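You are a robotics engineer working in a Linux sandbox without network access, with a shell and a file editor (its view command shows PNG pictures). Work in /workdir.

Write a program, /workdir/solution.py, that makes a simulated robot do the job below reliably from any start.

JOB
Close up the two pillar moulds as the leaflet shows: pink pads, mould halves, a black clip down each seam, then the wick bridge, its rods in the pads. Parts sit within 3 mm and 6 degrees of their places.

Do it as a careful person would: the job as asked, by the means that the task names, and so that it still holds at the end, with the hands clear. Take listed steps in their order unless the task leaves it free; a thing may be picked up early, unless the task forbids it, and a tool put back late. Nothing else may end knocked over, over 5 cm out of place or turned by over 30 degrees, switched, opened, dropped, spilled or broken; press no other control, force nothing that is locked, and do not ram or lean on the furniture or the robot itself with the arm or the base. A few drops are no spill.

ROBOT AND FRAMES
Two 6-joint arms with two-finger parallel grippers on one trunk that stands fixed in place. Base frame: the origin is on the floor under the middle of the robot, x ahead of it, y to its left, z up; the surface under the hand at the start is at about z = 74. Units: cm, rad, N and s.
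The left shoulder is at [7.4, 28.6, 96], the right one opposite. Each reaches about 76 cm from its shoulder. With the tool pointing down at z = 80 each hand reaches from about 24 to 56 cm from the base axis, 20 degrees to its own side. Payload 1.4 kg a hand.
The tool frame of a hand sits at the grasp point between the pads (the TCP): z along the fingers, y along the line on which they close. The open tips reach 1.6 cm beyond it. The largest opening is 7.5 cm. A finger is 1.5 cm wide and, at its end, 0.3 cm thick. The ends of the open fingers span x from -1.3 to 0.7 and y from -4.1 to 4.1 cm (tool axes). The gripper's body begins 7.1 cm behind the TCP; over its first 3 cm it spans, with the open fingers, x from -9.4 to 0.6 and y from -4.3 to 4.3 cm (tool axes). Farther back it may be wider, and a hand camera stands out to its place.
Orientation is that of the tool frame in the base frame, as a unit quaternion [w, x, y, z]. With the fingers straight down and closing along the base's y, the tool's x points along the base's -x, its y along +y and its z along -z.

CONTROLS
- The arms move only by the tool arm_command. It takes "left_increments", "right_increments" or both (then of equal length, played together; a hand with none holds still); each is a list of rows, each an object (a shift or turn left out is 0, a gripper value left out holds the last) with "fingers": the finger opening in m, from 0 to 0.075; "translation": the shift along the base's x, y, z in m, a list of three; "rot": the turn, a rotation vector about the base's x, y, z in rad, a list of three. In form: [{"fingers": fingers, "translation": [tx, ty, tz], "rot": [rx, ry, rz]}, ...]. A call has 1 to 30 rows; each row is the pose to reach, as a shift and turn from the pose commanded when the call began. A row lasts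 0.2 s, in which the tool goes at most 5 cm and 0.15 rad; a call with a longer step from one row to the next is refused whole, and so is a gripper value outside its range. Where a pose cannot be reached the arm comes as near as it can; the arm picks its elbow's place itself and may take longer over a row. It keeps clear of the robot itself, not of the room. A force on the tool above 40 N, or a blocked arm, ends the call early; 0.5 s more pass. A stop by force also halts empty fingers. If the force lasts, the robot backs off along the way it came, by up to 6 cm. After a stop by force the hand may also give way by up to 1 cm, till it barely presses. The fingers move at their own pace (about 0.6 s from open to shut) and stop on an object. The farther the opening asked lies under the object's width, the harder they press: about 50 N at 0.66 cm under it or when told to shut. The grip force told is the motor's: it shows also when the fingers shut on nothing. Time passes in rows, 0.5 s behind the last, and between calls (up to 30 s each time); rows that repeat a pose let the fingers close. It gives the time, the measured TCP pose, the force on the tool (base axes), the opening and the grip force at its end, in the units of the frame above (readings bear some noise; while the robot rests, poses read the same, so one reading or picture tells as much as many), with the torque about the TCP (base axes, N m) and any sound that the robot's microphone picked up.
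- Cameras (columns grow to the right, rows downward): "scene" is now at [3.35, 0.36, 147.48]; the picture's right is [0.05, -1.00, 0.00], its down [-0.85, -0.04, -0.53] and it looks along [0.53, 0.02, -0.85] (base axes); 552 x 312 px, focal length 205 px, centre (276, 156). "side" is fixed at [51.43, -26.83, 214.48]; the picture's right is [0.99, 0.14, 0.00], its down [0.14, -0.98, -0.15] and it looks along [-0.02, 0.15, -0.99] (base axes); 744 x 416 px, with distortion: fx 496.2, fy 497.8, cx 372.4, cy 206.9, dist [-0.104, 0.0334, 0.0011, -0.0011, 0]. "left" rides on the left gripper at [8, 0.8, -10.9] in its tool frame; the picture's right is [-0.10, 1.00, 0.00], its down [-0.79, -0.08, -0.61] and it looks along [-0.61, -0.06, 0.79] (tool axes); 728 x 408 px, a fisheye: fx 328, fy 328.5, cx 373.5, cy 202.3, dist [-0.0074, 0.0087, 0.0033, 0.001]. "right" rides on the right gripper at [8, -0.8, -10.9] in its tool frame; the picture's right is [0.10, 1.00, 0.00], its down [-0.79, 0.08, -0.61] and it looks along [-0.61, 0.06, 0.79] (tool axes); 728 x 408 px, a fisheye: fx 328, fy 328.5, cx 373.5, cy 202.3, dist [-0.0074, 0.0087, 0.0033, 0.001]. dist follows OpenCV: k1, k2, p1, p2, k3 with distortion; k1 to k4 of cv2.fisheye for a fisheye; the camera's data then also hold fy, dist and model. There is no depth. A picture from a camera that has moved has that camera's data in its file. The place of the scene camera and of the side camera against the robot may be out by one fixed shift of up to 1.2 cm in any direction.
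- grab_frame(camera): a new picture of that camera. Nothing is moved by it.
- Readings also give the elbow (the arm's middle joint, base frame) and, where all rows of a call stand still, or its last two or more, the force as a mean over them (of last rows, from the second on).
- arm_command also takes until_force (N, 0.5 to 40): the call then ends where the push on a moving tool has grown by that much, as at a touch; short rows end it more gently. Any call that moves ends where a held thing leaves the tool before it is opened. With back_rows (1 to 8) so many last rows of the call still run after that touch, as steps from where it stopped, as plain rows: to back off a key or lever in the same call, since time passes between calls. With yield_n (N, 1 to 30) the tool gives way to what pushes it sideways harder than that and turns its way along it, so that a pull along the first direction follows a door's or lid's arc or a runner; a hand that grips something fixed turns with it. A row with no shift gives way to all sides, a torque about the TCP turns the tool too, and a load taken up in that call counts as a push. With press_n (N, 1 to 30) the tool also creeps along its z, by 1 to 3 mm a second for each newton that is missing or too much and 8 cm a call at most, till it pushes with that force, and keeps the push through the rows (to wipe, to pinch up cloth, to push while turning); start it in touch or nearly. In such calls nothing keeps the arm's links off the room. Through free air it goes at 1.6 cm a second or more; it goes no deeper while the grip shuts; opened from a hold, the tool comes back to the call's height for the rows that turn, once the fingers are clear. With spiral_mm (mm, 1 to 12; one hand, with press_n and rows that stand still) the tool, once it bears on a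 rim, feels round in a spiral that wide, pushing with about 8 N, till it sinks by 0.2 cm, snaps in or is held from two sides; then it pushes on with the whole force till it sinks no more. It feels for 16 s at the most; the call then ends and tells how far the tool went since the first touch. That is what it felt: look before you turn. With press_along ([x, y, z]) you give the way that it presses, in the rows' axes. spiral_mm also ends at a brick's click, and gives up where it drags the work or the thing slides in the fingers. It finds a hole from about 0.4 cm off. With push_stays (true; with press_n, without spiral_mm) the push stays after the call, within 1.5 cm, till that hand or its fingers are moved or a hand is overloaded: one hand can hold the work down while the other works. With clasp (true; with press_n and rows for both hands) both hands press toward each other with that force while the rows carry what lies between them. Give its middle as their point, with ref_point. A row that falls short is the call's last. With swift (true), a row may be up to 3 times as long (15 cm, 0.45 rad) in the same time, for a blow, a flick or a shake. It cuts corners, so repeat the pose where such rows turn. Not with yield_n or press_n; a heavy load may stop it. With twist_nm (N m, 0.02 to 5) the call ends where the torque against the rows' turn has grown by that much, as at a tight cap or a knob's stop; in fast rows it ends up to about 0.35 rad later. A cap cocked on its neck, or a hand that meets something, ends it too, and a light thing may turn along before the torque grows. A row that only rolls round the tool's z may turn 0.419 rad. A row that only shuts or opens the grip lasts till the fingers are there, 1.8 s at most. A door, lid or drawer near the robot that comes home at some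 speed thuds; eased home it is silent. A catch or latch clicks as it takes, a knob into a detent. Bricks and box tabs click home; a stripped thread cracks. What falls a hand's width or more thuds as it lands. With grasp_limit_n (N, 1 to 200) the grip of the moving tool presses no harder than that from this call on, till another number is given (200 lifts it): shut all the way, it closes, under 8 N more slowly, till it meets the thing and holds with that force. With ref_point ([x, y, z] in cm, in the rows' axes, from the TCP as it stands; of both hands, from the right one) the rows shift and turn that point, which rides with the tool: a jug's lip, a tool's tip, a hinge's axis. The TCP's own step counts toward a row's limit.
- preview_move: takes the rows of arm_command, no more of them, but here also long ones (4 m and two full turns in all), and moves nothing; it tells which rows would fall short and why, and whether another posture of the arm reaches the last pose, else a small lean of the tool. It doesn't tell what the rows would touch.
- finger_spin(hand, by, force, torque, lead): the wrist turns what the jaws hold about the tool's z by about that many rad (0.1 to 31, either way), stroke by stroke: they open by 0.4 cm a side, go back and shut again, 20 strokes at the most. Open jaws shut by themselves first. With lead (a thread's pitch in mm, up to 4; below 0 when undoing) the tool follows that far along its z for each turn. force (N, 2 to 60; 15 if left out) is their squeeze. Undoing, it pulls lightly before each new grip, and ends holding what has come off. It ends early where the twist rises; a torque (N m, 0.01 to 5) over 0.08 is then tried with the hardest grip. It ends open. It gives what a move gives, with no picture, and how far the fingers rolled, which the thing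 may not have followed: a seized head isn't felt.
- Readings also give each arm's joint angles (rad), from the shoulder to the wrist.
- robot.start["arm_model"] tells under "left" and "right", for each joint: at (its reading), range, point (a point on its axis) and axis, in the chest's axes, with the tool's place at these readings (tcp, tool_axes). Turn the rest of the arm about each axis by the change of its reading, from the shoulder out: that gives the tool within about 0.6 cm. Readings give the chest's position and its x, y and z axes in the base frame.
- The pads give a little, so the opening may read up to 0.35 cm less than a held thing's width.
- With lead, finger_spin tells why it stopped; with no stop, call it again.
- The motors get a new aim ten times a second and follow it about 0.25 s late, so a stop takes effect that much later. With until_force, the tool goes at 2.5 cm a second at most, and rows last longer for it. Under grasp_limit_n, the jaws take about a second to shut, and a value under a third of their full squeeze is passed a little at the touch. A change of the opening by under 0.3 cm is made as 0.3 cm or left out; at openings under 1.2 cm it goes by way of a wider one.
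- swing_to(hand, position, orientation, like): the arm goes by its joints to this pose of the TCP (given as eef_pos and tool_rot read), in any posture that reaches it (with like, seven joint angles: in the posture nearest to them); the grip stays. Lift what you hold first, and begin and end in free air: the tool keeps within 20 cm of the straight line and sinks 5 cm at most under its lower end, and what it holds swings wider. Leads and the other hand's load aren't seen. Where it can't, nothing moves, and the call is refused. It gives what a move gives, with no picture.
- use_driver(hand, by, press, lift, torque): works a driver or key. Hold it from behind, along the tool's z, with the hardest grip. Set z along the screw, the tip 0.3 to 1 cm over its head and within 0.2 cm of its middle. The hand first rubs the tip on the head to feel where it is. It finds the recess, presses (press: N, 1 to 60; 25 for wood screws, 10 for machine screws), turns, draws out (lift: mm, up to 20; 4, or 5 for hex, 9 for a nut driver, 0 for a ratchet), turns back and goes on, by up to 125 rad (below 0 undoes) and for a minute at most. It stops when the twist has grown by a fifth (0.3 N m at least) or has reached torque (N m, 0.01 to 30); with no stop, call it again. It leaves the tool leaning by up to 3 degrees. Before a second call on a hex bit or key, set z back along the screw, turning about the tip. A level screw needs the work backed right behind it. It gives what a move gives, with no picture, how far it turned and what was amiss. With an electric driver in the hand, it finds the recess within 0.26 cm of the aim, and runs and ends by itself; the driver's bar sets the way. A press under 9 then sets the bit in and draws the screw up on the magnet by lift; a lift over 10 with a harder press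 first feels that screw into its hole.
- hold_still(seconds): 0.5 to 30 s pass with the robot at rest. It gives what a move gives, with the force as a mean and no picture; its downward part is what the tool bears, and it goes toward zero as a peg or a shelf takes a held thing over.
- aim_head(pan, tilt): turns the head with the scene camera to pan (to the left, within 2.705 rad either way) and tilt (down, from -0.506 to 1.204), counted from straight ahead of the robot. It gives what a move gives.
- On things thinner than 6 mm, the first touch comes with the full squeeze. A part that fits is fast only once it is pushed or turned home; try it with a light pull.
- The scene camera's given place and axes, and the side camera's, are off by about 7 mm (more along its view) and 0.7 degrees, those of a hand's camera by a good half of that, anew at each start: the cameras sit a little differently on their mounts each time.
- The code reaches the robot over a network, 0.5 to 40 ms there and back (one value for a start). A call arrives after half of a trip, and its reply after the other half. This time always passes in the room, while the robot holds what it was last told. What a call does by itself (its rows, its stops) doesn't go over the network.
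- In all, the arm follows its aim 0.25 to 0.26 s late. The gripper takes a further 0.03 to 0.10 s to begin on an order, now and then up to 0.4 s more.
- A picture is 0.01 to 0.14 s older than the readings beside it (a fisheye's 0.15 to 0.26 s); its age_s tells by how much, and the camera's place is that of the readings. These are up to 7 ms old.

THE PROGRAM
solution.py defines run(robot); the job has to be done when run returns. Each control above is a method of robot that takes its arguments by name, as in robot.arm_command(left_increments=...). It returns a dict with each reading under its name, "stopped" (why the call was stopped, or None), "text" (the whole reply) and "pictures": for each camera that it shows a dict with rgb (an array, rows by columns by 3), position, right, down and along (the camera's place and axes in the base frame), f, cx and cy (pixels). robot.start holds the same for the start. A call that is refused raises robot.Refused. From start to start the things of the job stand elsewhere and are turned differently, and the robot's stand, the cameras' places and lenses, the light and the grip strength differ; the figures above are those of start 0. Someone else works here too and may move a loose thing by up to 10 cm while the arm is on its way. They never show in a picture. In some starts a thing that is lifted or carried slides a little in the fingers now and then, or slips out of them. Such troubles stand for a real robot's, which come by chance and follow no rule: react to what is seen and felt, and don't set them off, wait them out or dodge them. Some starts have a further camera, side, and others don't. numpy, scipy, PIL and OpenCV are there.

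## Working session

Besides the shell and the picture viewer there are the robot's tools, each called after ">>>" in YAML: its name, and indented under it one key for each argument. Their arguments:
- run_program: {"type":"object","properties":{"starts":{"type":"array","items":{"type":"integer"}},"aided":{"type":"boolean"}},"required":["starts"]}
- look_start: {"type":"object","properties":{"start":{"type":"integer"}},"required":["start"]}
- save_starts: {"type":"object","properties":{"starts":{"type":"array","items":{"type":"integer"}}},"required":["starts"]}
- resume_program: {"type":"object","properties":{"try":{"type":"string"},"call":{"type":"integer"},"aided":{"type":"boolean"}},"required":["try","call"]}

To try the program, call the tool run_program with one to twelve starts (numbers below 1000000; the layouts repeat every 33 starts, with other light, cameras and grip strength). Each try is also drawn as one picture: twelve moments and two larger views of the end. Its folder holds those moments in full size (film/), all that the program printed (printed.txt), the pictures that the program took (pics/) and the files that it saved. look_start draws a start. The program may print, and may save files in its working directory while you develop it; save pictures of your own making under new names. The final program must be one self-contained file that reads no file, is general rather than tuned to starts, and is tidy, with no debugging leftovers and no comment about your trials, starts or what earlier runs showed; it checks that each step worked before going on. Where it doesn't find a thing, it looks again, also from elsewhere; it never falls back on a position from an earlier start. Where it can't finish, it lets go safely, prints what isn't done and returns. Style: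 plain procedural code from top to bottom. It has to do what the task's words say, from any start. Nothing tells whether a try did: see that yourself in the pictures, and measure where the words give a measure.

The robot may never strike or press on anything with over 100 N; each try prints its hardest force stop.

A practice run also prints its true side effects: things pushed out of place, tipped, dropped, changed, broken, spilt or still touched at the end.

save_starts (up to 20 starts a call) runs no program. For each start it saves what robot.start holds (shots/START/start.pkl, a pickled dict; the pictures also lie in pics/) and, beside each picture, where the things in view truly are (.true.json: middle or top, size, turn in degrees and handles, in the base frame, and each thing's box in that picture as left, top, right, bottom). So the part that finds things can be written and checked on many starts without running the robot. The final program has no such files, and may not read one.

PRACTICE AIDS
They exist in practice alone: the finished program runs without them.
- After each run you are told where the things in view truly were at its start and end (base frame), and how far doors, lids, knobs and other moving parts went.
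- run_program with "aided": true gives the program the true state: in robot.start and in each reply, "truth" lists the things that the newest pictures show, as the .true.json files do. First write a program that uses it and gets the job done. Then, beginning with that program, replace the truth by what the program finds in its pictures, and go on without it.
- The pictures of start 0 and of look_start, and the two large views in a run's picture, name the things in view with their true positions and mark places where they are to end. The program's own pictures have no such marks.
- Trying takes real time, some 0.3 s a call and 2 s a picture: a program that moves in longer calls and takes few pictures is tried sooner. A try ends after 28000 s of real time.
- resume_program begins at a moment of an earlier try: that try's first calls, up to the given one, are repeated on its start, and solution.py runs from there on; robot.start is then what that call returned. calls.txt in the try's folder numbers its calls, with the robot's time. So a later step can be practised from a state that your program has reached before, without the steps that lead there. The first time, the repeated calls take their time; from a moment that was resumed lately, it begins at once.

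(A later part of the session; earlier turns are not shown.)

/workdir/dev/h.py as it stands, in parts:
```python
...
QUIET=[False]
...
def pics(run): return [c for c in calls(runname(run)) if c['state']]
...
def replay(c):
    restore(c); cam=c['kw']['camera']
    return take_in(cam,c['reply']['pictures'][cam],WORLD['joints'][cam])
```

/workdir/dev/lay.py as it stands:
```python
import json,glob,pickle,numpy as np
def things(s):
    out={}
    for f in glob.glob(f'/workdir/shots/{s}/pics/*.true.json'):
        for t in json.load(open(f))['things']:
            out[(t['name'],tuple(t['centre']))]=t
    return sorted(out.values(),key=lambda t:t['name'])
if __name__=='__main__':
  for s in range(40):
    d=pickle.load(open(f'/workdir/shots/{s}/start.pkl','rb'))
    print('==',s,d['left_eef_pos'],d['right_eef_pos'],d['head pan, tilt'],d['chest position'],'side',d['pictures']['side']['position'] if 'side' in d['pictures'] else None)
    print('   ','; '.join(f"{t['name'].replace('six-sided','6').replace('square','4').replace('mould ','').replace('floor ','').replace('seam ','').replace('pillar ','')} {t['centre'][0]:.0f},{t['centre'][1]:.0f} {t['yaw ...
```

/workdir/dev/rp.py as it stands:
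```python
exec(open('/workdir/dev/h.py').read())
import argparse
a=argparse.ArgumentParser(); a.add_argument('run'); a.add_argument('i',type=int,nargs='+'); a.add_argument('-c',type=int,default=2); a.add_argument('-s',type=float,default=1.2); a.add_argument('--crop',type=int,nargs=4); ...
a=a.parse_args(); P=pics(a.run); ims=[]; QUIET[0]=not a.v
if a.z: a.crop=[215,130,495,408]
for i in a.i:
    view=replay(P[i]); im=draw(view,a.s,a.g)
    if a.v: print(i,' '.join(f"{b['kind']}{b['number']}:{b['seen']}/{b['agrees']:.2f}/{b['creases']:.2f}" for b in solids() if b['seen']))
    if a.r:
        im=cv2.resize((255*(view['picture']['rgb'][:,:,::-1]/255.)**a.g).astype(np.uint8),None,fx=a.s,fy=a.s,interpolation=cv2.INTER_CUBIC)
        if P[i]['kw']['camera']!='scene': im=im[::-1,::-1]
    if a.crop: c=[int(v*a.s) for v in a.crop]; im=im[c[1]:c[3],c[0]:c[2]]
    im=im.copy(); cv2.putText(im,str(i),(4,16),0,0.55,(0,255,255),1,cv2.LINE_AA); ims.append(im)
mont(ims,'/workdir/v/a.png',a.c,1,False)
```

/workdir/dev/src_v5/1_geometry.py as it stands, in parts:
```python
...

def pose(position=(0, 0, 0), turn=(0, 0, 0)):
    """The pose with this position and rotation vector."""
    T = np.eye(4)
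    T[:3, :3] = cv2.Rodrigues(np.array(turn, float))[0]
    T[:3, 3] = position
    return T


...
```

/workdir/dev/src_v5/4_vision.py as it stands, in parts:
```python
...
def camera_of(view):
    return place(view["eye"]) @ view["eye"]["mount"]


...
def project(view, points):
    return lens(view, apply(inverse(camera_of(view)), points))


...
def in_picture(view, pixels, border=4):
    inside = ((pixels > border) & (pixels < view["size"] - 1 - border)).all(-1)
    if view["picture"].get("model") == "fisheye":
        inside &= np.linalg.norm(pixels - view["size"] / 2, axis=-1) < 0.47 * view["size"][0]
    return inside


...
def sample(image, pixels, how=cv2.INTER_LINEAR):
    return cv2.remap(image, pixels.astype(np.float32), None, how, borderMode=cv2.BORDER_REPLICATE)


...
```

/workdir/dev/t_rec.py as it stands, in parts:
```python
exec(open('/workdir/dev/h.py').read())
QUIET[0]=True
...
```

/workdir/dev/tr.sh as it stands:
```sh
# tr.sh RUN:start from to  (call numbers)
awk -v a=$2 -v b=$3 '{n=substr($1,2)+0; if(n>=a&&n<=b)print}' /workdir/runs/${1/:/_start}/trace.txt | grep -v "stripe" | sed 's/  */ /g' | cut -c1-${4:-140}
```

>>> run_program:
  starts: [1,12,17,20,21,22,23,24,26,28,29,30]
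  aided: true

```text
start 1: the program ran to its end; ended at 1126 s after 720 calls; force stops 0; side effects: pm bridge is still touched; picture: runs/013_start1/film.png
truly, at the start (base frame, cm): pillar mould base middle [54.4, -20.5, 75.2], turned -135.0 degrees; six-sided floor pad middle [72.2, -5.3, 75.2], turned 3.0 degrees; six-sided mould half middle [56.7, 0.7, 78.5], turned 95.0 degrees; six-sided mould half middle [76.5, -14.1, 78.5], turned -110.0 degrees; square floor pad middle [34.0, -35.5, 75.2], turned 150.0 degrees; square mould half middle [62.5, -34.4, 78.5], turned -113.0 degrees; square mould half middle [45.2, -12.2, 78.5], turned 5.0 degrees; seam clip middle [29.0, -55.5, 76.2], turned -39.0 degrees; seam clip middle [36.7, -29.5, 76.2], turned 37.0 degrees; seam clip middle [51.8, -55.9, 76.2], turned 33.0 degrees; seam clip middle [43.1, -35.0, 76.2], turned 17.0 degrees; wick bridge middle [75.2, 11.9, 79.7], turned -37.0 degrees
truly, at the end (base frame, cm): pillar mould base middle [54.5, -20.5, 75.2], turned -135.0 degrees; six-sided floor pad middle [59.2, -15.7, 76.8], turned -4.0 degrees; six-sided mould half middle [61.5, -31.0, 77.7], turned 27.0 degrees; six-sided mould half middle [60.8, -26.5, 75.9], turned -168.0 degrees; square floor pad middle [49.6, -25.3, 76.2], turned 135.0 degrees; square mould half middle [48.0, -46.3, 78.9], turned 38.0 degrees; square mould half middle [46.1, -44.1, 75.6], turned -143.0 degrees; seam clip middle [46.8, -52.4, 77.3], turned -142.0 degrees; seam clip middle [53.7, -45.9, 77.0], turned 38.0 degrees; seam clip middle [65.9, -33.8, 74.9], turned -15.0 degrees; seam clip middle [58.6, -35.6, 75.6], turned -157.0 degrees; wick bridge middle [23.3, 48.6, 90.3], turned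 46.0 degrees; rod block middle [53.3, -38.3, 76.6], turned -55.0 degrees
six-sided pad: no grip reaches it
six-sided pad: the hand meets something
square pad: something has been moved
square mould's outer clip: something has been moved
wick bridge: the fingers missed the part
wick bridge: the hand meets something
wick bridge: the hand meets something
wick bridge: the hand meets something
wick bridge: the hand meets something
wick bridge: the hand meets something
wick bridge: the hand meets something
wick bridge: the hand meets something
wick bridge: the hand meets something
wick bridge: the hand meets something
wick bridge: the hand meets something
wick bridge: the hand meets something
wick bridge: the hand meets something
wick bridge: the hand meets something
wick bridge: the hand meets something
wick bridge: the hand meets something
putting back: the hand meets something
letting go: the hand meets something
Not done: wick bridge

start 12: the program ran to its end; ended at 618 s after 398 calls; force stops 0; side effects: none; picture: runs/013_start12/film.png
truly, at the start (base frame, cm): pillar mould base middle [36.6, 9.7, 75.2], turned 47.0 degrees; six-sided floor pad middle [42.7, 32.0, 75.2], turned 159.0 degrees; six-sided mould half middle [61.8, 25.1, 78.5], turned 42.0 degrees; six-sided mould half middle [57.1, 10.9, 78.5], turned -70.0 degrees; square floor pad middle [29.2, -13.0, 75.2], turned 71.0 degrees; square mould half middle [49.1, -10.6, 78.5], turned 85.0 degrees; square mould half middle [52.1, -19.7, 78.5], turned 11.0 degrees; seam clip middle [44.6, -29.0, 76.2], turned 112.0 degrees; seam clip middle [39.4, -27.0, 76.2], turned -46.0 degrees; seam clip middle [53.8, -37.8, 76.2], turned -68.0 degrees; seam clip middle [52.8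, -0.4, 76.2], turned -171.0 degrees; wick bridge middle [41.1, 46.4, 79.7], turned 9.0 degrees; rod block middle [41.2, 46.3, 76.0], turned 9.0 degrees
truly, at the end (base frame, cm): pillar mould base middle [36.6, 9.7, 75.2], turned 47.0 degrees; six-sided floor pad middle [31.9, 4.7, 76.2], turned 107.0 degrees; six-sided mould half middle [32.8, 3.9, 80.1], turned -133.0 degrees; six-sided mould half middle [31.0, 5.6, 80.1], turned 47.0 degrees; square floor pad middle [41.3, 14.6, 76.2], turned 47.0 degrees; square mould half middle [40.1, 15.7, 80.1], turned 46.0 degrees; square mould half middle [42.5, 13.5, 80.1], turned -133.0 degrees; seam clip middle [28.7, 1.2, 82.8], turned -133.0 degrees; seam clip middle [35.2, 8.3, 82.8], turned 47.0 degrees; seam clip middle [38.0, 11.1, 82.8], turned -134.0 degrees; seam clip middle [44.6, 18.1, 82.8], turned 46.0 degrees; wick bridge middle [36.6, 9.7, 81.2], turned 46.0 degrees; rod block middle [41.1, 46.3, 76.0], turned 9.0 degrees
wick bridge: stopped in row 6 (left hand): the held thing left the tool; the commanded pose is now the measured one
wick bridge: the part slipped out of the fingers
Both moulds are closed up.

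start 17: the program ran to its end; ended at 588 s after 396 calls; force stops 0; side effects: none; picture: runs/013_start17/film.png
truly, at the start (base frame, cm): pillar mould base middle [44.9, -4.1, 75.2], turned 1.0 degrees; six-sided floor pad middle [53.4, 15.7, 75.2], turned -11.0 degrees; six-sided mould half middle [65.8, 8.4, 78.5], turned -70.0 degrees; six-sided mould half middle [53.4, 24.3, 78.5], turned 162.0 degrees; square floor pad middle [67.0, -19.9, 75.2], turned 157.0 degrees; square mould half middle [47.5, -27.3, 78.5], turned 110.0 degrees; square mould half middle [36.4, -38.3, 78.5], turned 143.0 degrees; seam clip middle [53.2, -25.8, 76.2], turned 89.0 degrees; seam clip middle [63.2, -28.8, 76.2], turned -25.0 degrees; seam clip middle [48.1, -13.5, 76.2], turned -69.0 degrees; seam clip middle [32.7, -27.8, 76.2], turned 85.0 degrees; wick bridge middle [51.7, 44.9, 79.7], turned 28.0 degrees
truly, at the end (base frame, cm): pillar mould base middle [44.9, -4.1, 75.2], turned 1.0 degrees; six-sided floor pad middle [38.1, -4.2, 76.2], turned 61.0 degrees; six-sided mould half middle [38.1, -2.9, 80.1], turned 0.0 degrees; six-sided mould half middle [38.1, -5.4, 80.1], turned -179.0 degrees; square floor pad middle [51.7, -4.1, 76.2], turned -179.0 degrees; square mould half middle [51.7, -2.4, 80.1], turned 1.0 degrees; square mould half middle [51.8, -5.7, 80.1], turned -179.0 degrees; seam clip middle [47.0, -4.1, 82.8], turned -179.0 degrees; seam clip middle [56.6, -4.0, 82.8], turned 1.0 degrees; seam clip middle [42.9, -4.2, 82.8], turned -1.0 degrees; seam clip middle [33.3, -4.3, 82.8], turned -179.0 degrees; wick bridge middle [45.0, -4.2, 81.2], turned 1.0 degrees; rod block middle [51.7, 44.7, 76.0], turned 28.0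 degrees
Both moulds are closed up.

start 20: the program ran to its end; ended at 529 s after 345 calls; force stops 0; side effects: none; picture: runs/013_start20/film.png
truly, at the start (base frame, cm): pillar mould base middle [40.8, -9.3, 75.2], turned -93.0 degrees; six-sided floor pad middle [26.1, -19.9, 75.2], turned -136.0 degrees; six-sided mould half middle [53.5, -2.3, 78.5], turned -120.0 degrees; six-sided mould half middle [52.1, 15.1, 78.5], turned 6.0 degrees; square floor pad middle [55.0, -46.9, 75.2], turned 118.0 degrees; square mould half middle [32.8, -34.3, 78.5], turned -115.0 degrees; square mould half middle [51.1, -20.4, 78.5], turned 93.0 degrees; seam clip middle [24.8, -43.6, 76.2], turned -33.0 degrees; seam clip middle [26.4, -32.2, 76.2], turned -23.0 degrees; seam clip middle [41.2, -33.8, 76.2], turned -163.0 degrees; seam clip middle [22.9, -48.9, 76.2], turned 61.0 degrees; wick bridge middle [46.4, 27.5, 79.7], turned 12.0 degrees; rod block middle [46.4, 27.4, 76.0], turned 12.0 degrees
truly, at the end (base frame, cm): pillar mould base middle [40.8, -9.3, 75.2], turned -93.0 degrees; six-sided floor pad middle [41.1, -2.5, 76.2], turned -93.0 degrees; six-sided mould half middle [42.3, -2.6, 80.1], turned -93.0 degrees; six-sided mould half middle [39.8, -2.5, 80.1], turned 87.0 degrees; square floor pad middle [40.4, -16.1, 76.2], turned -3.0 degrees; square mould half middle [38.8, -16.0, 80.1], turned 87.0 degrees; square mould half middle [42.1, -16.2, 80.1], turned -93.0 degrees; seam clip middle [41.4, 2.2, 82.8], turned 87.0 degrees; seam clip middle [40.7, -11.3, 82.8], turned 87.0 degrees; seam clip middle [40.9, -7.4, 82.8], turned -92.0 degrees; seam clip middle [40.2, -21.0, 82.8], turned -93.0 degrees; wick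 bridge middle [40.8, -9.5, 81.2], turned -93.0 degrees; rod block middle [46.3, 27.4, 76.0], turned 12.0 degrees
six-sided pad: something has been moved
Both moulds are closed up.

start 21: the program ran to its end; ended at 642 s after 418 calls; force stops 0; side effects: none; picture: runs/013_start21/film.png
truly, at the start (base frame, cm): pillar mould base middle [45.6, 5.4, 75.2], turned -78.0 degrees; six-sided floor pad middle [47.3, 28.2, 75.2], turned 82.0 degrees; six-sided mould half middle [34.6, 28.8, 78.5], turned -162.0 degrees; six-sided mould half middle [64.7, -1.3, 78.5], turned 60.0 degrees; square floor pad middle [39.0, -15.0, 75.2], turned 104.0 degrees; square mould half middle [52.3, -18.2, 78.5], turned -169.0 degrees; square mould half middle [42.0, -35.1, 78.5], turned 78.0 degrees; seam clip middle [60.0, -10.3, 76.2], turned -166.0 degrees; seam clip middle [58.9, -29.0, 76.2], turned 116.0 degrees; seam clip middle [35.7, -21.8, 76.2], turned -109.0 degrees; seam clip middle [54.5, -24.3, 76.2], turned -43.0 degrees; wick bridge middle [51.8, 40.0, 79.7], turned 4.0 degrees
truly, at the end (base frame, cm): pillar mould base middle [45.6, 5.4, 75.2], turned -78.0 degrees; six-sided floor pad middle [44.2, 12.0, 76.2], turned -18.0 degrees; six-sided mould half middle [45.4, 12.3, 80.1], turned -78.0 degrees; six-sided mould half middle [43.0, 11.7, 80.1], turned 102.0 degrees; square floor pad middle [47.0, -1.3, 76.2], turned -168.0 degrees; square mould half middle [48.6, -0.9, 80.1], turned -78.0 degrees; square mould half middle [45.4, -1.6, 80.1], turned 102.0 degrees; seam clip middle [43.1, 16.6, 82.8], turned 103.0 degrees; seam clip middle [48.0, -5.9, 82.8], turned -78.0 degrees; seam clip middle [45.3, 7.3, 82.8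], turned -78.0 degrees; seam clip middle [46.0, 3.5, 82.8], turned 102.0 degrees; wick bridge middle [45.6, 5.2, 81.2], turned -78.0 degrees; rod block middle [51.8, 39.9, 76.0], turned 4.0 degrees
Both moulds are closed up.

start 22: the program ran to its end; ended at 652 s after 423 calls; force stops 0; side effects: none; picture: runs/013_start22/film.png
truly, at the start (base frame, cm): pillar mould base middle [31.6, 5.9, 75.2], turned 96.0 degrees; six-sided floor pad middle [24.9, 31.2, 75.2], turned 26.0 degrees; six-sided mould half middle [39.4, 31.3, 78.5], turned -28.0 degrees; six-sided mould half middle [52.3, 4.9, 78.5], turned 101.0 degrees; square floor pad middle [44.9, 1.7, 75.2], turned -94.0 degrees; square mould half middle [55.6, -18.7, 78.5], turned 142.0 degrees; square mould half middle [30.7, -20.3, 78.5], turned 32.0 degrees; seam clip middle [45.3, -12.3, 76.2], turned 94.0 degrees; seam clip middle [20.6, -12.0, 76.2], turned -15.0 degrees; seam clip middle [44.7, -29.7, 76.2], turned 74.0 degrees; seam clip middle [53.6, -39.6, 76.2], turned 51.0 degrees; wick bridge middle [34.1, 43.6, 79.7], turned 23.0 degrees; rod block middle [34.2, 43.5, 76.0], turned 23.0 degrees
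truly, at the end (base frame, cm): pillar mould base middle [31.6, 5.9, 75.2], turned 96.0 degrees; six-sided floor pad middle [32.4, -0.9, 76.2], turned 36.0 degrees; six-sided mould half middle [33.6, -0.8, 80.1], turned -84.0 degrees; six-sided mould half middle [31.1, -1.1, 80.1], turned 97.0 degrees; square floor pad middle [30.8, 12.5, 76.2], turned -84.0 degrees; square mould half middle [32.5, 12.8, 80.1], turned -84.0 degrees; square mould half middle [29.2, 12.4, 80.1], turned 96.0 degrees; seam clip middle [31.3, 7.8, 82.8], turned -83.0 degrees; seam clip middle [20.6, -12.0, 76.2], turned -15.0 degrees; seam clip middle [33.0, -5.6, 82.8], turned -83.0 degrees; seam clip middle [30.4, 17.3, 82.8], turned 96.0 degrees; wick bridge middle [31.6, 5.7, 81.3], turned -83.0 degrees; rod block middle [34.2, 43.5, 76.0], turned 23.0 degrees
six-sided mould's inner clip: the part is not as it seemed
Both moulds are closed up.

start 23: the program ran to its end; ended at 650 s after 417 calls; force stops 0; side effects: none; picture: runs/013_start23/film.png
truly, at the start (base frame, cm): pillar mould base middle [41.7, 3.6, 75.2], turned -93.0 degrees; six-sided floor pad middle [29.5, 0.1, 75.2], turned 154.0 degrees; six-sided mould half middle [54.5, -6.3, 78.5], turned -94.0 degrees; six-sided mould half middle [54.7, 11.0, 78.5], turned 32.0 degrees; square floor pad middle [40.4, -15.4, 75.2], turned 93.0 degrees; square mould half middle [32.1, -27.7, 78.5], turned 109.0 degrees; square mould half middle [52.0, -15.5, 78.5], turned 17.0 degrees; seam clip middle [34.7, -19.2, 76.2], turned -69.0 degrees; seam clip middle [30.7, -13.8, 76.2], turned -128.0 degrees; seam clip middle [60.4, -4.3, 76.2], turned -179.0 degrees; seam clip middle [53.9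, -32.9, 76.2], turned 123.0 degrees; wick bridge middle [38.0, 40.9, 79.7], turned -25.0 degrees; rod block middle [37.9, 40.8, 76.0], turned -25.0 degrees
truly, at the end (base frame, cm): pillar mould base middle [41.7, 3.6, 75.2], turned -93.0 degrees; six-sided floor pad middle [42.0, 10.4, 76.2], turned 28.0 degrees; six-sided mould half middle [43.3, 10.3, 80.1], turned -93.0 degrees; six-sided mould half middle [40.8, 10.5, 80.1], turned 87.0 degrees; square floor pad middle [41.4, -3.2, 76.2], turned 87.0 degrees; square mould half middle [39.8, -3.1, 80.1], turned 87.0 degrees; square mould half middle [43.0, -3.3, 80.1], turned -93.0 degrees; seam clip middle [42.2, 15.3, 82.8], turned 89.0 degrees; seam clip middle [41.6, 1.6, 82.8], turned 87.0 degrees; seam clip middle [41.8, 5.6, 82.8], turned -93.0 degrees; seam clip middle [41.2, -8.0, 82.8], turned -93.0 degrees; wick bridge middle [41.7, 3.5, 81.2], turned -93.0 degrees; rod block middle [37.9, 40.8, 76.0], turned -25.0 degrees
rear six-sided half: the part is not as it seemed
Both moulds are closed up.

start 24: the program ran to its end; ended at 555 s after 368 calls; force stops 0; side effects: none; picture: runs/013_start24/film.png
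truly, at the start (base frame, cm): pillar mould base middle [39.0, 9.3, 75.2], turned -37.0 degrees; six-sided floor pad middle [60.4, 1.6, 75.2], turned 121.0 degrees; six-sided mould half middle [62.7, 26.7, 78.5], turned 86.0 degrees; six-sided mould half middle [33.4, 25.2, 78.5], turned -5.0 degrees; square floor pad middle [43.5, -45.0, 75.2], turned -143.0 degrees; square mould half middle [46.0, -20.0, 78.5], turned -2.0 degrees; square mould half middle [46.5, -29.5, 78.5], turned -40.0 degrees; seam clip middle [51.6, -6.9, 76.2], turned -17.0 degrees; seam clip middle [32.1, -11.7, 76.2], turned -70.0 degrees; seam clip middle [42.7, -15.6, 76.2], turned 89.0 degrees; seam clip middle [53.5, -17.9, 76.2], turned 111.0 degrees; wick bridge middle [36.5, 41.9, 79.7], turned 12.0 degrees; rod block middle [36.5, 41.8, 76.0], turned 12.0 degrees
truly, at the end (base frame, cm): pillar mould base middle [39.0, 9.3, 75.2], turned -37.0 degrees; six-sided floor pad middle [33.6, 13.3, 76.2], turned 83.0 degrees; six-sided mould half middle [32.8, 12.3, 80.1], turned 143.0 degrees; six-sided mould half middle [34.3, 14.3, 80.1], turned -37.0 degrees; square floor pad middle [44.5, 5.2, 76.2], turned 144.0 degrees; square mould half middle [45.5, 6.5, 80.1], turned -36.0 degrees; square mould half middle [43.5, 3.9, 80.1], turned 144.0 degrees; seam clip middle [37.4, 10.4, 82.8], turned -37.0 degrees; seam clip middle [40.7, 8.0, 82.8], turned 143.0 degrees; seam clip middle [29.8, 16.1, 82.8], turned 143.0 degrees; seam clip middle [48.4, 2.4, 82.8], turned -37.0 degrees; wick bridge middle [39.1, 9.2, 81.3], turned -37.0 degrees; rod block middle [36.5, 41.8, 76.0], turned 12.0 degrees
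Both moulds are closed up.

start 26: the program ran to its end; ended at 845 s after 544 calls; force stops 0; side effects: none; picture: runs/013_start26/film.png
truly, at the start (base frame, cm): pillar mould base middle [34.1, 4.2, 75.2], turned -81.0 degrees; six-sided floor pad middle [37.9, 26.6, 75.2], turned 83.0 degrees; six-sided mould half middle [52.2, -0.1, 78.5], turned 124.0 degrees; six-sided mould half middle [50.6, 20.4, 78.5], turned 45.0 degrees; square floor pad middle [59.8, -11.5, 75.2], turned -65.0 degrees; square mould half middle [39.2, -19.4, 78.5], turned -27.0 degrees; square mould half middle [41.3, -33.4, 78.5], turned 109.0 degrees; seam clip middle [27.3, -31.7, 76.2], turned -159.0 degrees; seam clip middle [49.9, -10.3, 76.2], turned -13.0 degrees; seam clip middle [48.7, -29.0, 76.2], turned -75.0 degrees; seam clip middle [30.2, -40.7, 76.2], turned -105.0 degrees; wick bridge middle [50.2, 38.1, 79.7], turned 31.0 degrees; rod block middle [50.3, 38.0, 76.0], turned 31.0 degrees
truly, at the end (base frame, cm): pillar mould base middle [34.1, 4.2, 75.2], turned -81.0 degrees; six-sided floor pad middle [33.0, 10.9, 76.2], turned 99.0 degrees; six-sided mould half middle [31.8, 10.7, 80.1], turned 99.0 degrees; six-sided mould half middle [34.3, 11.1, 80.1], turned -81.0 degrees; square floor pad middle [35.1, -2.5, 76.2], turned -81.0 degrees; square mould half middle [36.8, -2.3, 80.1], turned -81.0 degrees; square mould half middle [33.5, -2.8, 80.1], turned 99.0 degrees; seam clip middle [32.3, 15.6, 82.8], turned 99.0 degrees; seam clip middle [33.8, 6.1, 82.8], turned -81.0 degrees; seam clip middle [34.4, 2.3, 82.8], turned 99.0 degrees; seam clip middle [35.9, -7.3, 82.8], turned -81.0 degrees; wick bridge middle [34.1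, 4.1, 81.2], turned -81.0 degrees; rod block middle [50.3, 38.0, 76.0], turned 31.0 degrees
wick bridge: the hand meets something
wick bridge: it doesn't go in
wick bridge: no grip reaches it
wick bridge: it doesn't sit right
Both moulds are closed up.

start 28: the program ran to its end; ended at 575 s after 377 calls; force stops 0; side effects: none; picture: runs/013_start28/film.png
truly, at the start (base frame, cm): pillar mould base middle [36.3, 4.9, 75.2], turned -78.0 degrees; six-sided floor pad middle [32.8, 31.3, 75.2], turned 17.0 degrees; six-sided mould half middle [48.2, 32.5, 78.5], turned 148.0 degrees; six-sided mould half middle [50.0, 9.3, 78.5], turned 98.0 degrees; square floor pad middle [53.4, -19.7, 75.2], turned -72.0 degrees; square mould half middle [55.3, -2.4, 78.5], turned -173.0 degrees; square mould half middle [58.1, -29.3, 78.5], turned -43.0 degrees; seam clip middle [40.7, -35.8, 76.2], turned 127.0 degrees; seam clip middle [37.9, -15.4, 76.2], turned 1.0 degrees; seam clip middle [34.7, -25.1, 76.2], turned 59.0 degrees; seam clip middle [46.6, -31.4, 76.2], turned 81.0 degrees; wick bridge middle [52.3, 43.7, 79.7], turned -6.0 degrees; rod block middle [52.2, 43.6, 76.0], turned -6.0 degrees; leaflet middle [73.8, 3.9, 87.3], turned -87.0 degrees
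truly, at the end (base frame, cm): pillar mould base middle [36.3, 4.9, 75.2], turned -78.0 degrees; six-sided floor pad middle [34.8, 11.5, 76.2], turned -78.0 degrees; six-sided mould half middle [33.6, 11.2, 80.1], turned 103.0 degrees; six-sided mould half middle [36.0, 11.8, 80.1], turned -78.0 degrees; square floor pad middle [37.7, -1.8, 76.2], turned -168.0 degrees; square mould half middle [39.3, -1.4, 80.1], turned -77.0 degrees; square mould half middle [36.2, -2.1, 80.1], turned 103.0 degrees; seam clip middle [33.7, 16.1, 82.8], turned 103.0 degrees; seam clip middle [35.9, 6.7, 82.8], turned -78.0 degrees; seam clip middle [36.7, 2.9, 82.8], turned 102.0 degrees; seam clip middle [38.9, -6.4, 82.8], turned -77.0 degrees; wick bridge middle [36.3, 4.7, 81.3], turned -78.0 degrees; rod block middle [52.2, 43.6, 76.0], turned -6.0 degrees
Both moulds are closed up.

start 29: the program ran to its end; ended at 507 s after 310 calls; force stops 0; side effects: none; picture: runs/013_start29/film.png
truly, at the start (base frame, cm): pillar mould base middle [34.5, 8.4, 75.2], turned 80.0 degrees; six-sided floor pad middle [27.7, 34.9, 75.2], turned -129.0 degrees; six-sided mould half middle [21.1, -2.7, 78.5], turned -112.0 degrees; six-sided mould half middle [53.2, 26.3, 78.5], turned -167.0 degrees; square floor pad middle [42.4, -42.1, 75.2], turned 46.0 degrees; square mould half middle [51.8, -10.7, 78.5], turned 156.0 degrees; square mould half middle [50.5, 7.0, 78.5], turned -102.0 degrees; seam clip middle [41.1, -17.6, 76.2], turned 92.0 degrees; seam clip middle [63.5, -20.3, 76.2], turned 125.0 degrees; seam clip middle [35.5, -32.0, 76.2], turned -163.0 degrees; seam clip middle [34.3, -27.1, 76.2], turned -145.0 degrees; wick bridge middle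 [46.3, 39.4, 79.7], turned -21.0 degrees; rod block middle [46.2, 39.3, 76.0], turned -21.0 degrees; leaflet middle [73.8, 7.4, 87.3], turned -91.0 degrees
truly, at the end (base frame, cm): pillar mould base middle [34.5, 8.4, 75.2], turned 80.0 degrees; six-sided floor pad middle [33.3, 1.7, 76.2], turned 20.0 degrees; six-sided mould half middle [32.1, 1.9, 80.1], turned 80.0 degrees; six-sided mould half middle [34.6, 1.4, 80.1], turned -100.0 degrees; square floor pad middle [35.6, 15.1, 76.2], turned 80.0 degrees; square mould half middle [37.2, 14.8, 80.1], turned -99.0 degrees; square mould half middle [34.0, 15.3, 80.1], turned 81.0 degrees; seam clip middle [34.2, 6.3, 82.8], turned 80.0 degrees; seam clip middle [36.3, 19.8, 82.8], turned 80.0 degrees; seam clip middle [32.6, -3.1, 82.8], turned -100.0 degrees; seam clip middle [34.9, 10.4, 82.8], turned -100.0 degrees; wick bridge middle [56.2, 59.0, 74.8], turned -38.0 degrees; rod block middle [46.2, 39.3, 76.0], turned -21.0 degrees
wick bridge: stopped in row 4 (left hand): the held thing left the tool; the commanded pose is now the measured one
wick bridge: the part slipped out of the fingers
wick bridge: no grip reaches it
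wick bridge: no grip reaches it
wick bridge: no grip reaches it
wick bridge: no grip reaches it
wick bridge: no grip reaches it
wick bridge: no grip reaches it
wick bridge: no grip reaches it
wick bridge: no grip reaches it
wick bridge: no grip reaches it
wick bridge: no grip reaches it
wick bridge: no grip reaches it
wick bridge: no grip reaches it
wick bridge: no grip reaches it
wick bridge: no grip reaches it
wick bridge: no grip reaches it
wick bridge: no grip reaches it
wick bridge: no grip reaches it
Not done: wick bridge

start 30: the program ran to its end; ended at 641 s after 410 calls; force stops 0; side effects: none; picture: runs/013_start30/film.png
truly, at the start (base frame, cm): pillar mould base middle [36.8, -5.2, 75.2], turned 91.0 degrees; six-sided floor pad middle [35.0, 21.2, 75.2], turned -165.0 degrees; six-sided mould half middle [49.1, -5.9, 78.5], turned -141.0 degrees; six-sided mould half middle [50.2, 12.1, 78.5], turned -134.0 degrees; square floor pad middle [24.4, 1.1, 75.2], turned 116.0 degrees; square mould half middle [32.0, -34.5, 78.5], turned 93.0 degrees; square mould half middle [54.7, -21.3, 78.5], turned -85.0 degrees; seam clip middle [22.1, -28.0, 76.2], turned 73.0 degrees; seam clip middle [34.2, -22.3, 76.2], turned 115.0 degrees; seam clip middle [23.3, -12.1, 76.2], turned 166.0 degrees; seam clip middle [41.6, -41.8, 76.2], turned 106.0 degrees; wick bridge middle [47.3, 31.2, 79.7], turned 6.0 degrees; rod block middle [47.3, 31.1, 76.0], turned 6.0 degrees
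truly, at the end (base frame, cm): pillar mould base middle [36.8, -5.2, 75.2], turned 91.0 degrees; six-sided floor pad middle [36.9, -12.0, 76.2], turned 151.0 degrees; six-sided mould half middle [35.7, -12.0, 80.1], turned 91.0 degrees; six-sided mould half middle [38.2, -11.9, 80.1], turned -89.0 degrees; square floor pad middle [36.7, 1.6, 76.2], turned 1.0 degrees; square mould half middle [38.3, 1.6, 80.1], turned -89.0 degrees; square mould half middle [35.1, 1.5, 80.1], turned 91.0 degrees; seam clip middle [37.0, -16.7, 82.8], turned -89.0 degrees; seam clip middle [36.8, -3.3, 82.8], turned -89.0 degrees; seam clip middle [36.8, -7.1, 82.8], turned 90.0 degrees; seam clip middle [36.6, 6.3, 82.8], turned 91.0 degrees; wick bridge middle [36.8, -5.3, 81.3], turned -89.0 degrees; rod block middle [47.3, 31.1, 76.0], turned 6.0 degrees
six-sided mould's outer clip: something has been moved
Both moulds are closed up.
```

```bash
cd /workdir/dev; cat > ev.sh <<'E'
# ev.sh RUN:start : main events
grep "SETBACK\|plan .* \(loose\|stored\)\|forget\|unseated\|resync\|lagging\|set aside\|blocked" /workdir/runs/${1/:/_start}/trace.txt | awk -v a=${2:-0} -v b=${3:-9999} '{n=substr($1,2)+0; if(n>=a&&n<=b)print}' | sed 's/  */ /g; s/np.float64//g; s/ t[0-9]*\]/]/' | uniq | cut -c1-120
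E
sh ev.sh 013:22 150 300; n=$(grep "not as it seemed" ../runs/013_start22/trace.txt | head -1 | cut -d' ' -f1 | tr -d '['); sh tr.sh 013:22 $((n-14)) $((n+30)) 130
```

```text
[163 p65] plan half4 loose right tilt 12 extra 0.0 cost 0.45 direct 0.45 pick 0.0 seat 0.33 None
[198 p80] plan clip loose right tilt 0 extra 0.0 cost 2.46 direct 2.46 pick 0.0 seat 1.06 None
[207 p83] SETBACK the part is not as it seemed
[214 p86] plan clip loose right tilt 8 extra 0.0 cost 0.92 direct 0.92 pick 0.0 seat 0.91 None
[254 p104] plan unread clip loose left tilt 0 extra 0.0 cost 4.7 direct inf pick 2.19 seat 0.95 [44. 13.]
[279 p113] plan clip loose left tilt 4 extra 0.0 cost 1.08 direct 1.08 pick 0.0 seat 1.08 None
[194 p79 t298] pressed 0 [-0.2 -0.8 0.6] [0.1 0.1 0.3] [2.3 5.1 2.7]
[198 p80 t303] seated half4 [-0.7 -0.2 0.3 0. -0.1 0.1] 57 0.97
[198 p80 t303] JOB six-sided mould's inner clip
[198 p80 t303] plan clip loose right tilt 0 extra 0.0 cost 2.46 direct 2.46 pick 0.0 seat 1.06 None
[202 p82 t309] miss [ 0.8 -0.2 2.5] [-3.4 -0.5 1.3] [1.1 0.4 1. ]
[204 p83 t312] miss [ 0.8 -0.2 2.5] [-0.4 0.2 0.3] [-0.3 -0.1 -0. ]
[207 p83 t316] SETBACK the part is not as it seemed
[207 p83 t316] JOB six-sided mould's inner clip
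[210 p84 t321] search unread clip 0.7 [31.3 4.6 80.6]
[212 p85 t323] search unread clip 0.7 [31.3 4.9 80.6]
[214 p86 t325] search unread clip 0.66 [31.2 4.6 80.6]
[214 p86 t325] plan clip loose right tilt 8 extra 0.0 cost 0.92 direct 0.92 pick 0.0 seat 0.91 None
[217 p87 t331] search unread clip 0.69 [ 20.1 -12.1 74. ]
[219 p88 t334] search unread clip 0.77 [ 20.1 -12.1 74. ]
[219 p88 t334] miss [-0. -0. 2.6] [-0.4 -0.7 1.7] [ 0.3 0.3 -0.6]
[221 p89 t337] search unread clip 0.77 [ 20.1 -12.2 74. ]
[221 p89 t337] miss [-0. -0. 0.] [2.7 1.4 0.9] [-0.1 -0.4 0.2]
[223 p90 t340] search unread clip 0.76 [ 20.1 -12.2 74. ]
[223 p90 t340] miss [-0. -0. 0.] [-2. -0.6 -0.8] [-0.5 0.4 -0.3]
[225 p91 t342] search unread clip 0.76 [ 20.1 -12.2 74. ]
[225 p91 t342] miss [-0. -0. 0.] [ 0.1 0.8 -1.3] [0.3 0.1 0.2]
[226 p91 t344] closed 1.81
[228 p92 t346] search unread clip 0.77 [ 20.1 -12.1 74. ]
[228 p92 t346] JOB six-sided mould's inner clip
[228 p92 t346] plan clip held right tilt 0 extra 0.0 cost 1.09 direct 1.09 pick 0.0 seat 1.05 None
[230 p93 t350] search unread clip 0.3 [31.4 3.8 80.6]
[232 p94 t353] search unread clip 0.29 [31.5 3.7 80.6]
[232 p94 t353] miss [-0. 0. 5.] [-0.4 -3.3 -3.2] [-0.4 0.2 -0.1]
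[234 p95 t356] search unread clip 0.6 [31.4 3.9 80.6]
[234 p95 t356] miss [-0. 0. 5.] [ 0.4 0.7 -0.6] [0.2 0.7 0.4]
[236 p96 t359] search unread clip 0.29 [31.4 4. 80.6]
[236 p96 t359] miss [-0. 0. 4.4] [-0.4 -0. 2.5] [ 0.3 -0.6 0.2]
```

```bash
cd /workdir/dev; export OMP_NUM_THREADS=1; grep "search\|seated\|JOB" ../runs/013_start22/trace.txt | awk '{n=substr($1,2)+0; if(n>=236 && ($4!="search" || $7>=0.77))print}' | cut -c1-100 | head -24;  python rp.py 013:22 81 83 84 88 -c 2 -s 1.1 -v | grep -v "stripe\|search"| cut -c1-250
```

```text
[252 p103 t383] search unread clip 0.83 [31.5  3.8 80.6]
[252 p103 t383] seated clip [-0.9 -0.9 -0.2  0.   0.6 -0.3] 6 0.93
[252 p103 t383] JOB square mould's inner clip
[266 p109 t411] JOB square mould's inner clip
[276 p112 t428] JOB square mould's inner clip
[288 p117 t448] JOB square mould's inner clip
[312 p128 t482] seated clip [-2.7 -0.1 -0.7  2.   2.9  4.5] 17 0.77
[312 p128 t482] JOB six-sided mould's outer clip
[327 p134 t509] JOB six-sided mould's outer clip
[350 p144 t545] seated clip [ 0.2 -1.1 -0.3  0.1 -0.9  0.5] 41 0.92
[350 p144 t545] JOB square mould's outer clip
[359 p148 t560] JOB square mould's outer clip
[384 p159 t593] seated clip [-0.6 -1.2  0.4  0.   0.1 -0.2] 38 0.8
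[384 p159 t593] JOB wick bridge
[397 p164 t614] JOB wick bridge
[421 p175 t647] seated bridge [-0.3 -0.   0.2  0.   0.8  0.4] 129 0.95
81 fingers4:99/0.52/0.25 fingers7:83/0.75/0.37 base9:244/0.64/0.93 half613:52/0.94/0.73 half414:57/0.96/0.69 half615:44/0.97/0.80 half416:13/0.95/0.92 clip17:9/0.99/0.00 clip19:20/0.98/0.00
83 fingers4:99/0.52/0.25 fingers7:65/0.71/0.45 base9:195/0.68/0.93 half613:26/0.91/0.54 half414:35/0.99/0.00 half615:41/0.94/0.77 half416:6/0.93/0.88
84 fingers4:99/0.52/0.25 fingers7:65/0.71/0.45 base9:166/0.81/0.00 block10:64/0.99/0.85 pad611:11/0.72/0.00 pad412:10/0.29/0.00 half613:17/0.97/0.35 half414:20/0.88/0.47 half615:42/0.93/0.79 half416:26/0.97/0.75 unread clip18:29/0.98/0.25 clip19:23/0
88 fingers4:99/0.52/0.25 fingers7:88/0.74/0.44 base9:109/0.63/0.78 half613:6/0.87/0.80 half615:33/0.95/0.31 clip19:66/0.87/0.45
```

View /workdir/v/a.png

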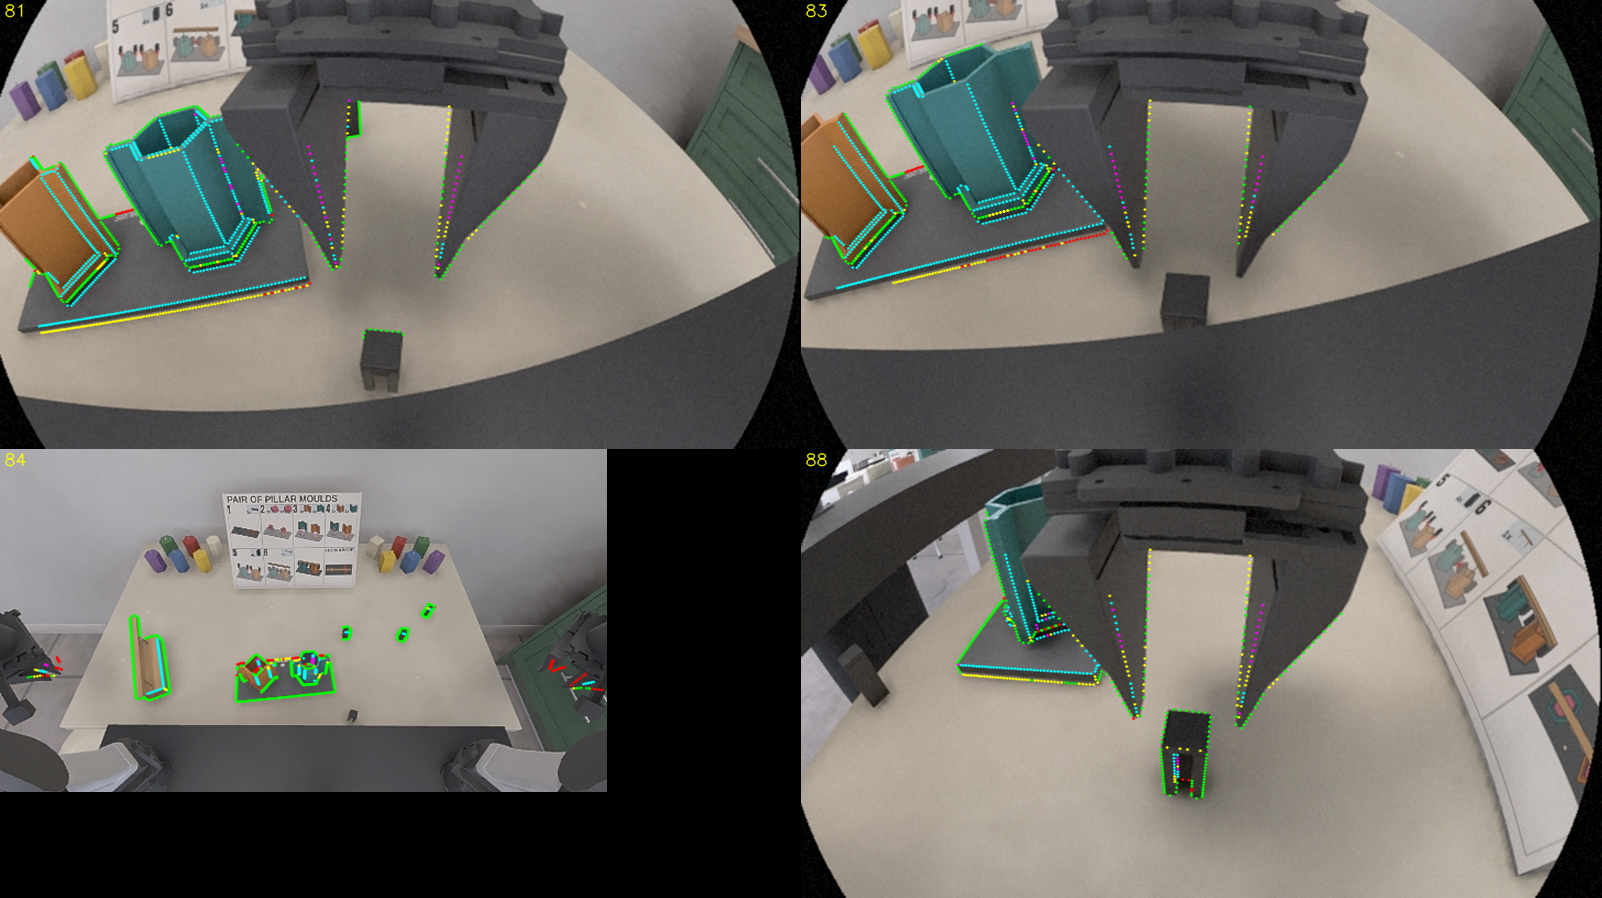

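```bash
cd /workdir/dev; export OMP_NUM_THREADS=1; grep -n "robot stand" src/2_shapes.py; grep "search" ../runs/013_start22/trace.txt | head -14 | tail -5; grep -n "def visible_marks" -A42 src/4_vision.py;  grep -n "def cast" -A32 src/4_vision.py
```

```text
145:          "robot stand": make_shape((box(-8, STAND_FRONT, -45, 45, 81, 85.3), UNMODELLED))}
146:CLOUDS = {kind: surface_points(shape["quads"], 3.0 if kind == "robot stand" else 0.9)
[4 p0 t7] search unread clip 1.0 [ 44.9 -12.7  74. ]
[4 p0 t7] search unread clip 0.94 [ 44.3 -29.9  74. ]
[4 p0 t7] search unread clip 0.61 [ 20.3 -12.2  74. ]
[6 p1 t12] search unread clip 0.57 [ 20.1 -12.3  74. ]
[8 p2 t14] search unread clip 0.25 [0. 0. 0.]
129:def visible_marks(view, bodies):
130-    """The edge marks of these bodies that the picture should show, with the colours on either side."""
131-    to_camera, focal, parts = inverse(camera_of(view)), view["picture"]["f"], [np.zeros((0, 11))]
132-    for body in bodies:
133-        T, marks = to_camera @ place(body), shape_of(body)["marks"]
134-        marks = marks[::int(np.ceil(4.5 / pixels_per_cm(view, middle_of(body))))]
135-        parts.append(np.c_[marks[:, :3], apply(T, marks[:, :3]), marks[:, 3:6] @ T[:3, :3].T,
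136-                           marks[:, 6] + 1000 * body["number"], np.full(len(marks), body["number"])])
137-    rows = np.concatenate(parts)
138-    rows = rows[in_picture(view, lens(view, rows[:, 3:6]))
139-                & (np.linalg.norm(np.cross(unit(rows[:, 3:6]), rows[:, 6:9]), axis=1) > 0.25)]
140-    points, along = rows[:, 3:6], rows[:, 6:9]
141-    rays, distance, pixels = unit(points), np.linalg.norm(points, axis=1), lens(view, points)
142-    sideways = unit(np.cross(rays, along)) / focal
143-    beside = np.concatenate([unit(rays + sideways * offset) for offset in (-2.2, -0.3, 0.3, 2.2)])
144-    depth, colour, normal = cast(view, beside)
145-    depth, colour, normal = depth.reshape(4, -1), colour.reshape(4, -1), normal.reshape(4, -1, 3)
146-    outline = colour[1] != colour[2]
147-    alone = (abs(normal[0] - normal[1]).sum(1) < 0.1) & (abs(normal[3] - normal[2]).sum(1) < 0.1)
148-    crease = alone & ((normal[1] * normal[2]).sum(1) < 0.9)
149-    usable = ((abs(np.minimum(depth[1], depth[2]) - distance) < 0.2 + distance / focal) & (outline | crease)
150-              & (colour[0] == colour[1]) & (colour[3] == colour[2]) & (colour != UNMODELLED).all(0))
151-    across = unit((lens(view, points + along * 0.01) - pixels)[:, ::-1] * [1, -1])
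152-    across *= np.sign((across * (lens(view, rays + sideways) - pixels)).sum(1))[:, None]
153-    return pick_rows({"local": rows[:, :3], "edge": rows[:, 9].astype(int), "owner": rows[:, 10].astype(int),
154-                      "across": across, "before": colour[1], "after": colour[2], "outline": outline,
155-                      "noise": np.hypot(np.where(alone & outline, 0.3, 0.5), 0.015 * focal / distance)}, usable)
156-
157-
158-def mark_points(marks):
159-    points = np.zeros_like(marks["local"])
160-    for number in set(marks["owner"]):
161-        own = marks["owner"] == number
162-        points[own] = apply(place(WORLD["bodies"][number]), marks["local"][own])
163-    return points
164-
165-
166-def pixel_motion(view, marks, bodies):
167-    """The marks' pixels, and how they move when each of these bodies is nudged."""
168-    points = mark_points(marks)
169-    pixels = project(view, points)
170-    slope = np.stack([(project(view, points + 1e-3 * axis) - pixels) * 1e3 for axis in (X, Y, Z)], 2)
171-    motion = np.zeros((len(points), 2, 6 * len(bodies)))
96:def cast(view, rays):
97-    """Depth, colour and normal of the first face that each ray from the camera meets."""
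98-    depth, colour, normal = np.full(len(rays), 1e4), np.full(len(rays), BACKGROUND), np.zeros((len(rays), 3))
99-    to_camera = inverse(camera_of(view))
100-    for body in solids():
101-        shape, T = shape_of(body), to_camera @ place(body)
102-        middle = apply(T, shape["middle"])
103-        gap = middle @ middle - shape["radius"] ** 2
104-        near = np.flatnonzero(rays @ middle > np.sqrt(gap)) if gap > 0 else np.arange(len(rays))
105-        if not len(near):
106-            continue
107-        quads, normals = apply(T, shape["quads"]), shape["normals"] @ T[:3, :3].T
108-        offsets = (normals * quads[:, 0]).sum(1)
109-        facing = np.flatnonzero(offsets < 0)
110-        if not len(facing):
111-            continue
112-        fences = np.cross(quads[facing], np.roll(quads[facing], -1, 1))
113-        inside = np.ones((len(near), len(facing)), bool)
114-        for side in range(4):
115-            inside &= rays[near] @ fences[:, side].T <= 0
116-        ray, face = np.nonzero(inside)
117-        ray, face = near[ray], facing[face]
118-        reach = offsets[face] / np.minimum((rays[ray] * normals[face]).sum(1), -1e-9)
119-        np.minimum.at(depth, ray, reach)
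120-        first = reach <= depth[ray]
121-        colour[ray[first]], normal[ray[first]] = shape["colours"][face[first]], normals[face[first]]
122-    return depth, colour, normal
123-
124-
125-def pick_rows(table, rows):
126-    return {name: column[rows] for name, column in table.items()}
127-
128-
```

```bash
cd /workdir/dev; export OMP_NUM_THREADS=1; cat > t_stand.py <<'E'
exec(open('/workdir/dev/h.py').read())
QUIET[0]=True
def edge(view,ys):
    out=[]
    for y in ys:
        xs=np.arange(14,22,.02); P=np.c_[xs,np.full(len(xs),y),np.full(len(xs),85.)]
        px=project(view,P); ok=in_picture(view,px)
        if ok.mean()<.8: continue
        l=sample(view['linear'],px[None])[0].sum(1); lo,hi=np.percentile(l[ok],[10,90])
        if hi<2.5*lo: continue
        out.append(xs[ok][np.argmax(l[ok]>(lo+hi)/2)])
    return np.round(np.median(out),2) if out else None, len(out)
for r in sys.argv[1:]:
    P=pics(r); res=[]
    for i,c in enumerate(P):
        cam=c['kw']['camera']; p=c['reply']['pictures'][cam]
        if (cam=='scene' and i in(0,len(P)-1)) or (cam!='scene' and p['position'][0]<19 and abs(p['position'][1])<35 and len(res)<7 and i%2):
            v=replay(c); C=camera_of(v)[:3,3]; e=edge(v,C[1]+np.arange(-6,7,2.)*(1 if cam!='scene' else 4)); res.append((cam[0],C[[0,2]].round(1).tolist(),e[0]))
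    print(r,res.__repr__().replace('np.float64',''))
E
python t_stand.py 013:22 013:29 013:30 013:20 012:25
```

```text
013:22 [('s', [3.5, 148.0], (16.1)), ('r', [13.8, 94.5], (16.22)), ('r', [13.7, 91.7], (16.22)), ('s', [2.5, 147.8], (16.12))]
013:29 [('s', [3.4, 148.4], (16.6)), ('s', [3.1, 148.5], (16.22))]
013:30 [('s', [3.7, 148.6], (17.06)), ('l', [14.5, 92.7], (16.43)), ('l', [14.5, 87.0], (17.2)), ('r', [14.7, 95.1], (16.46)), ('r', [13.5, 89.1], (16.45)), ('r', [17.1, 91.1], None), ('r', [16.8, 92.4], (17.26)), ('s', [2.9, 148.5], (16.22))]
013:20 [('s', [3.5, 148.2], (14.72)), ('r', [17.4, 94.1], None), ('r', [18.1, 88.2], None), ('s', [4.7, 148.0], (16.12))]
012:25 [('s', [4.7, 147.2], (16.5)), ('s', [3.7, 146.6], (16.1))]
```

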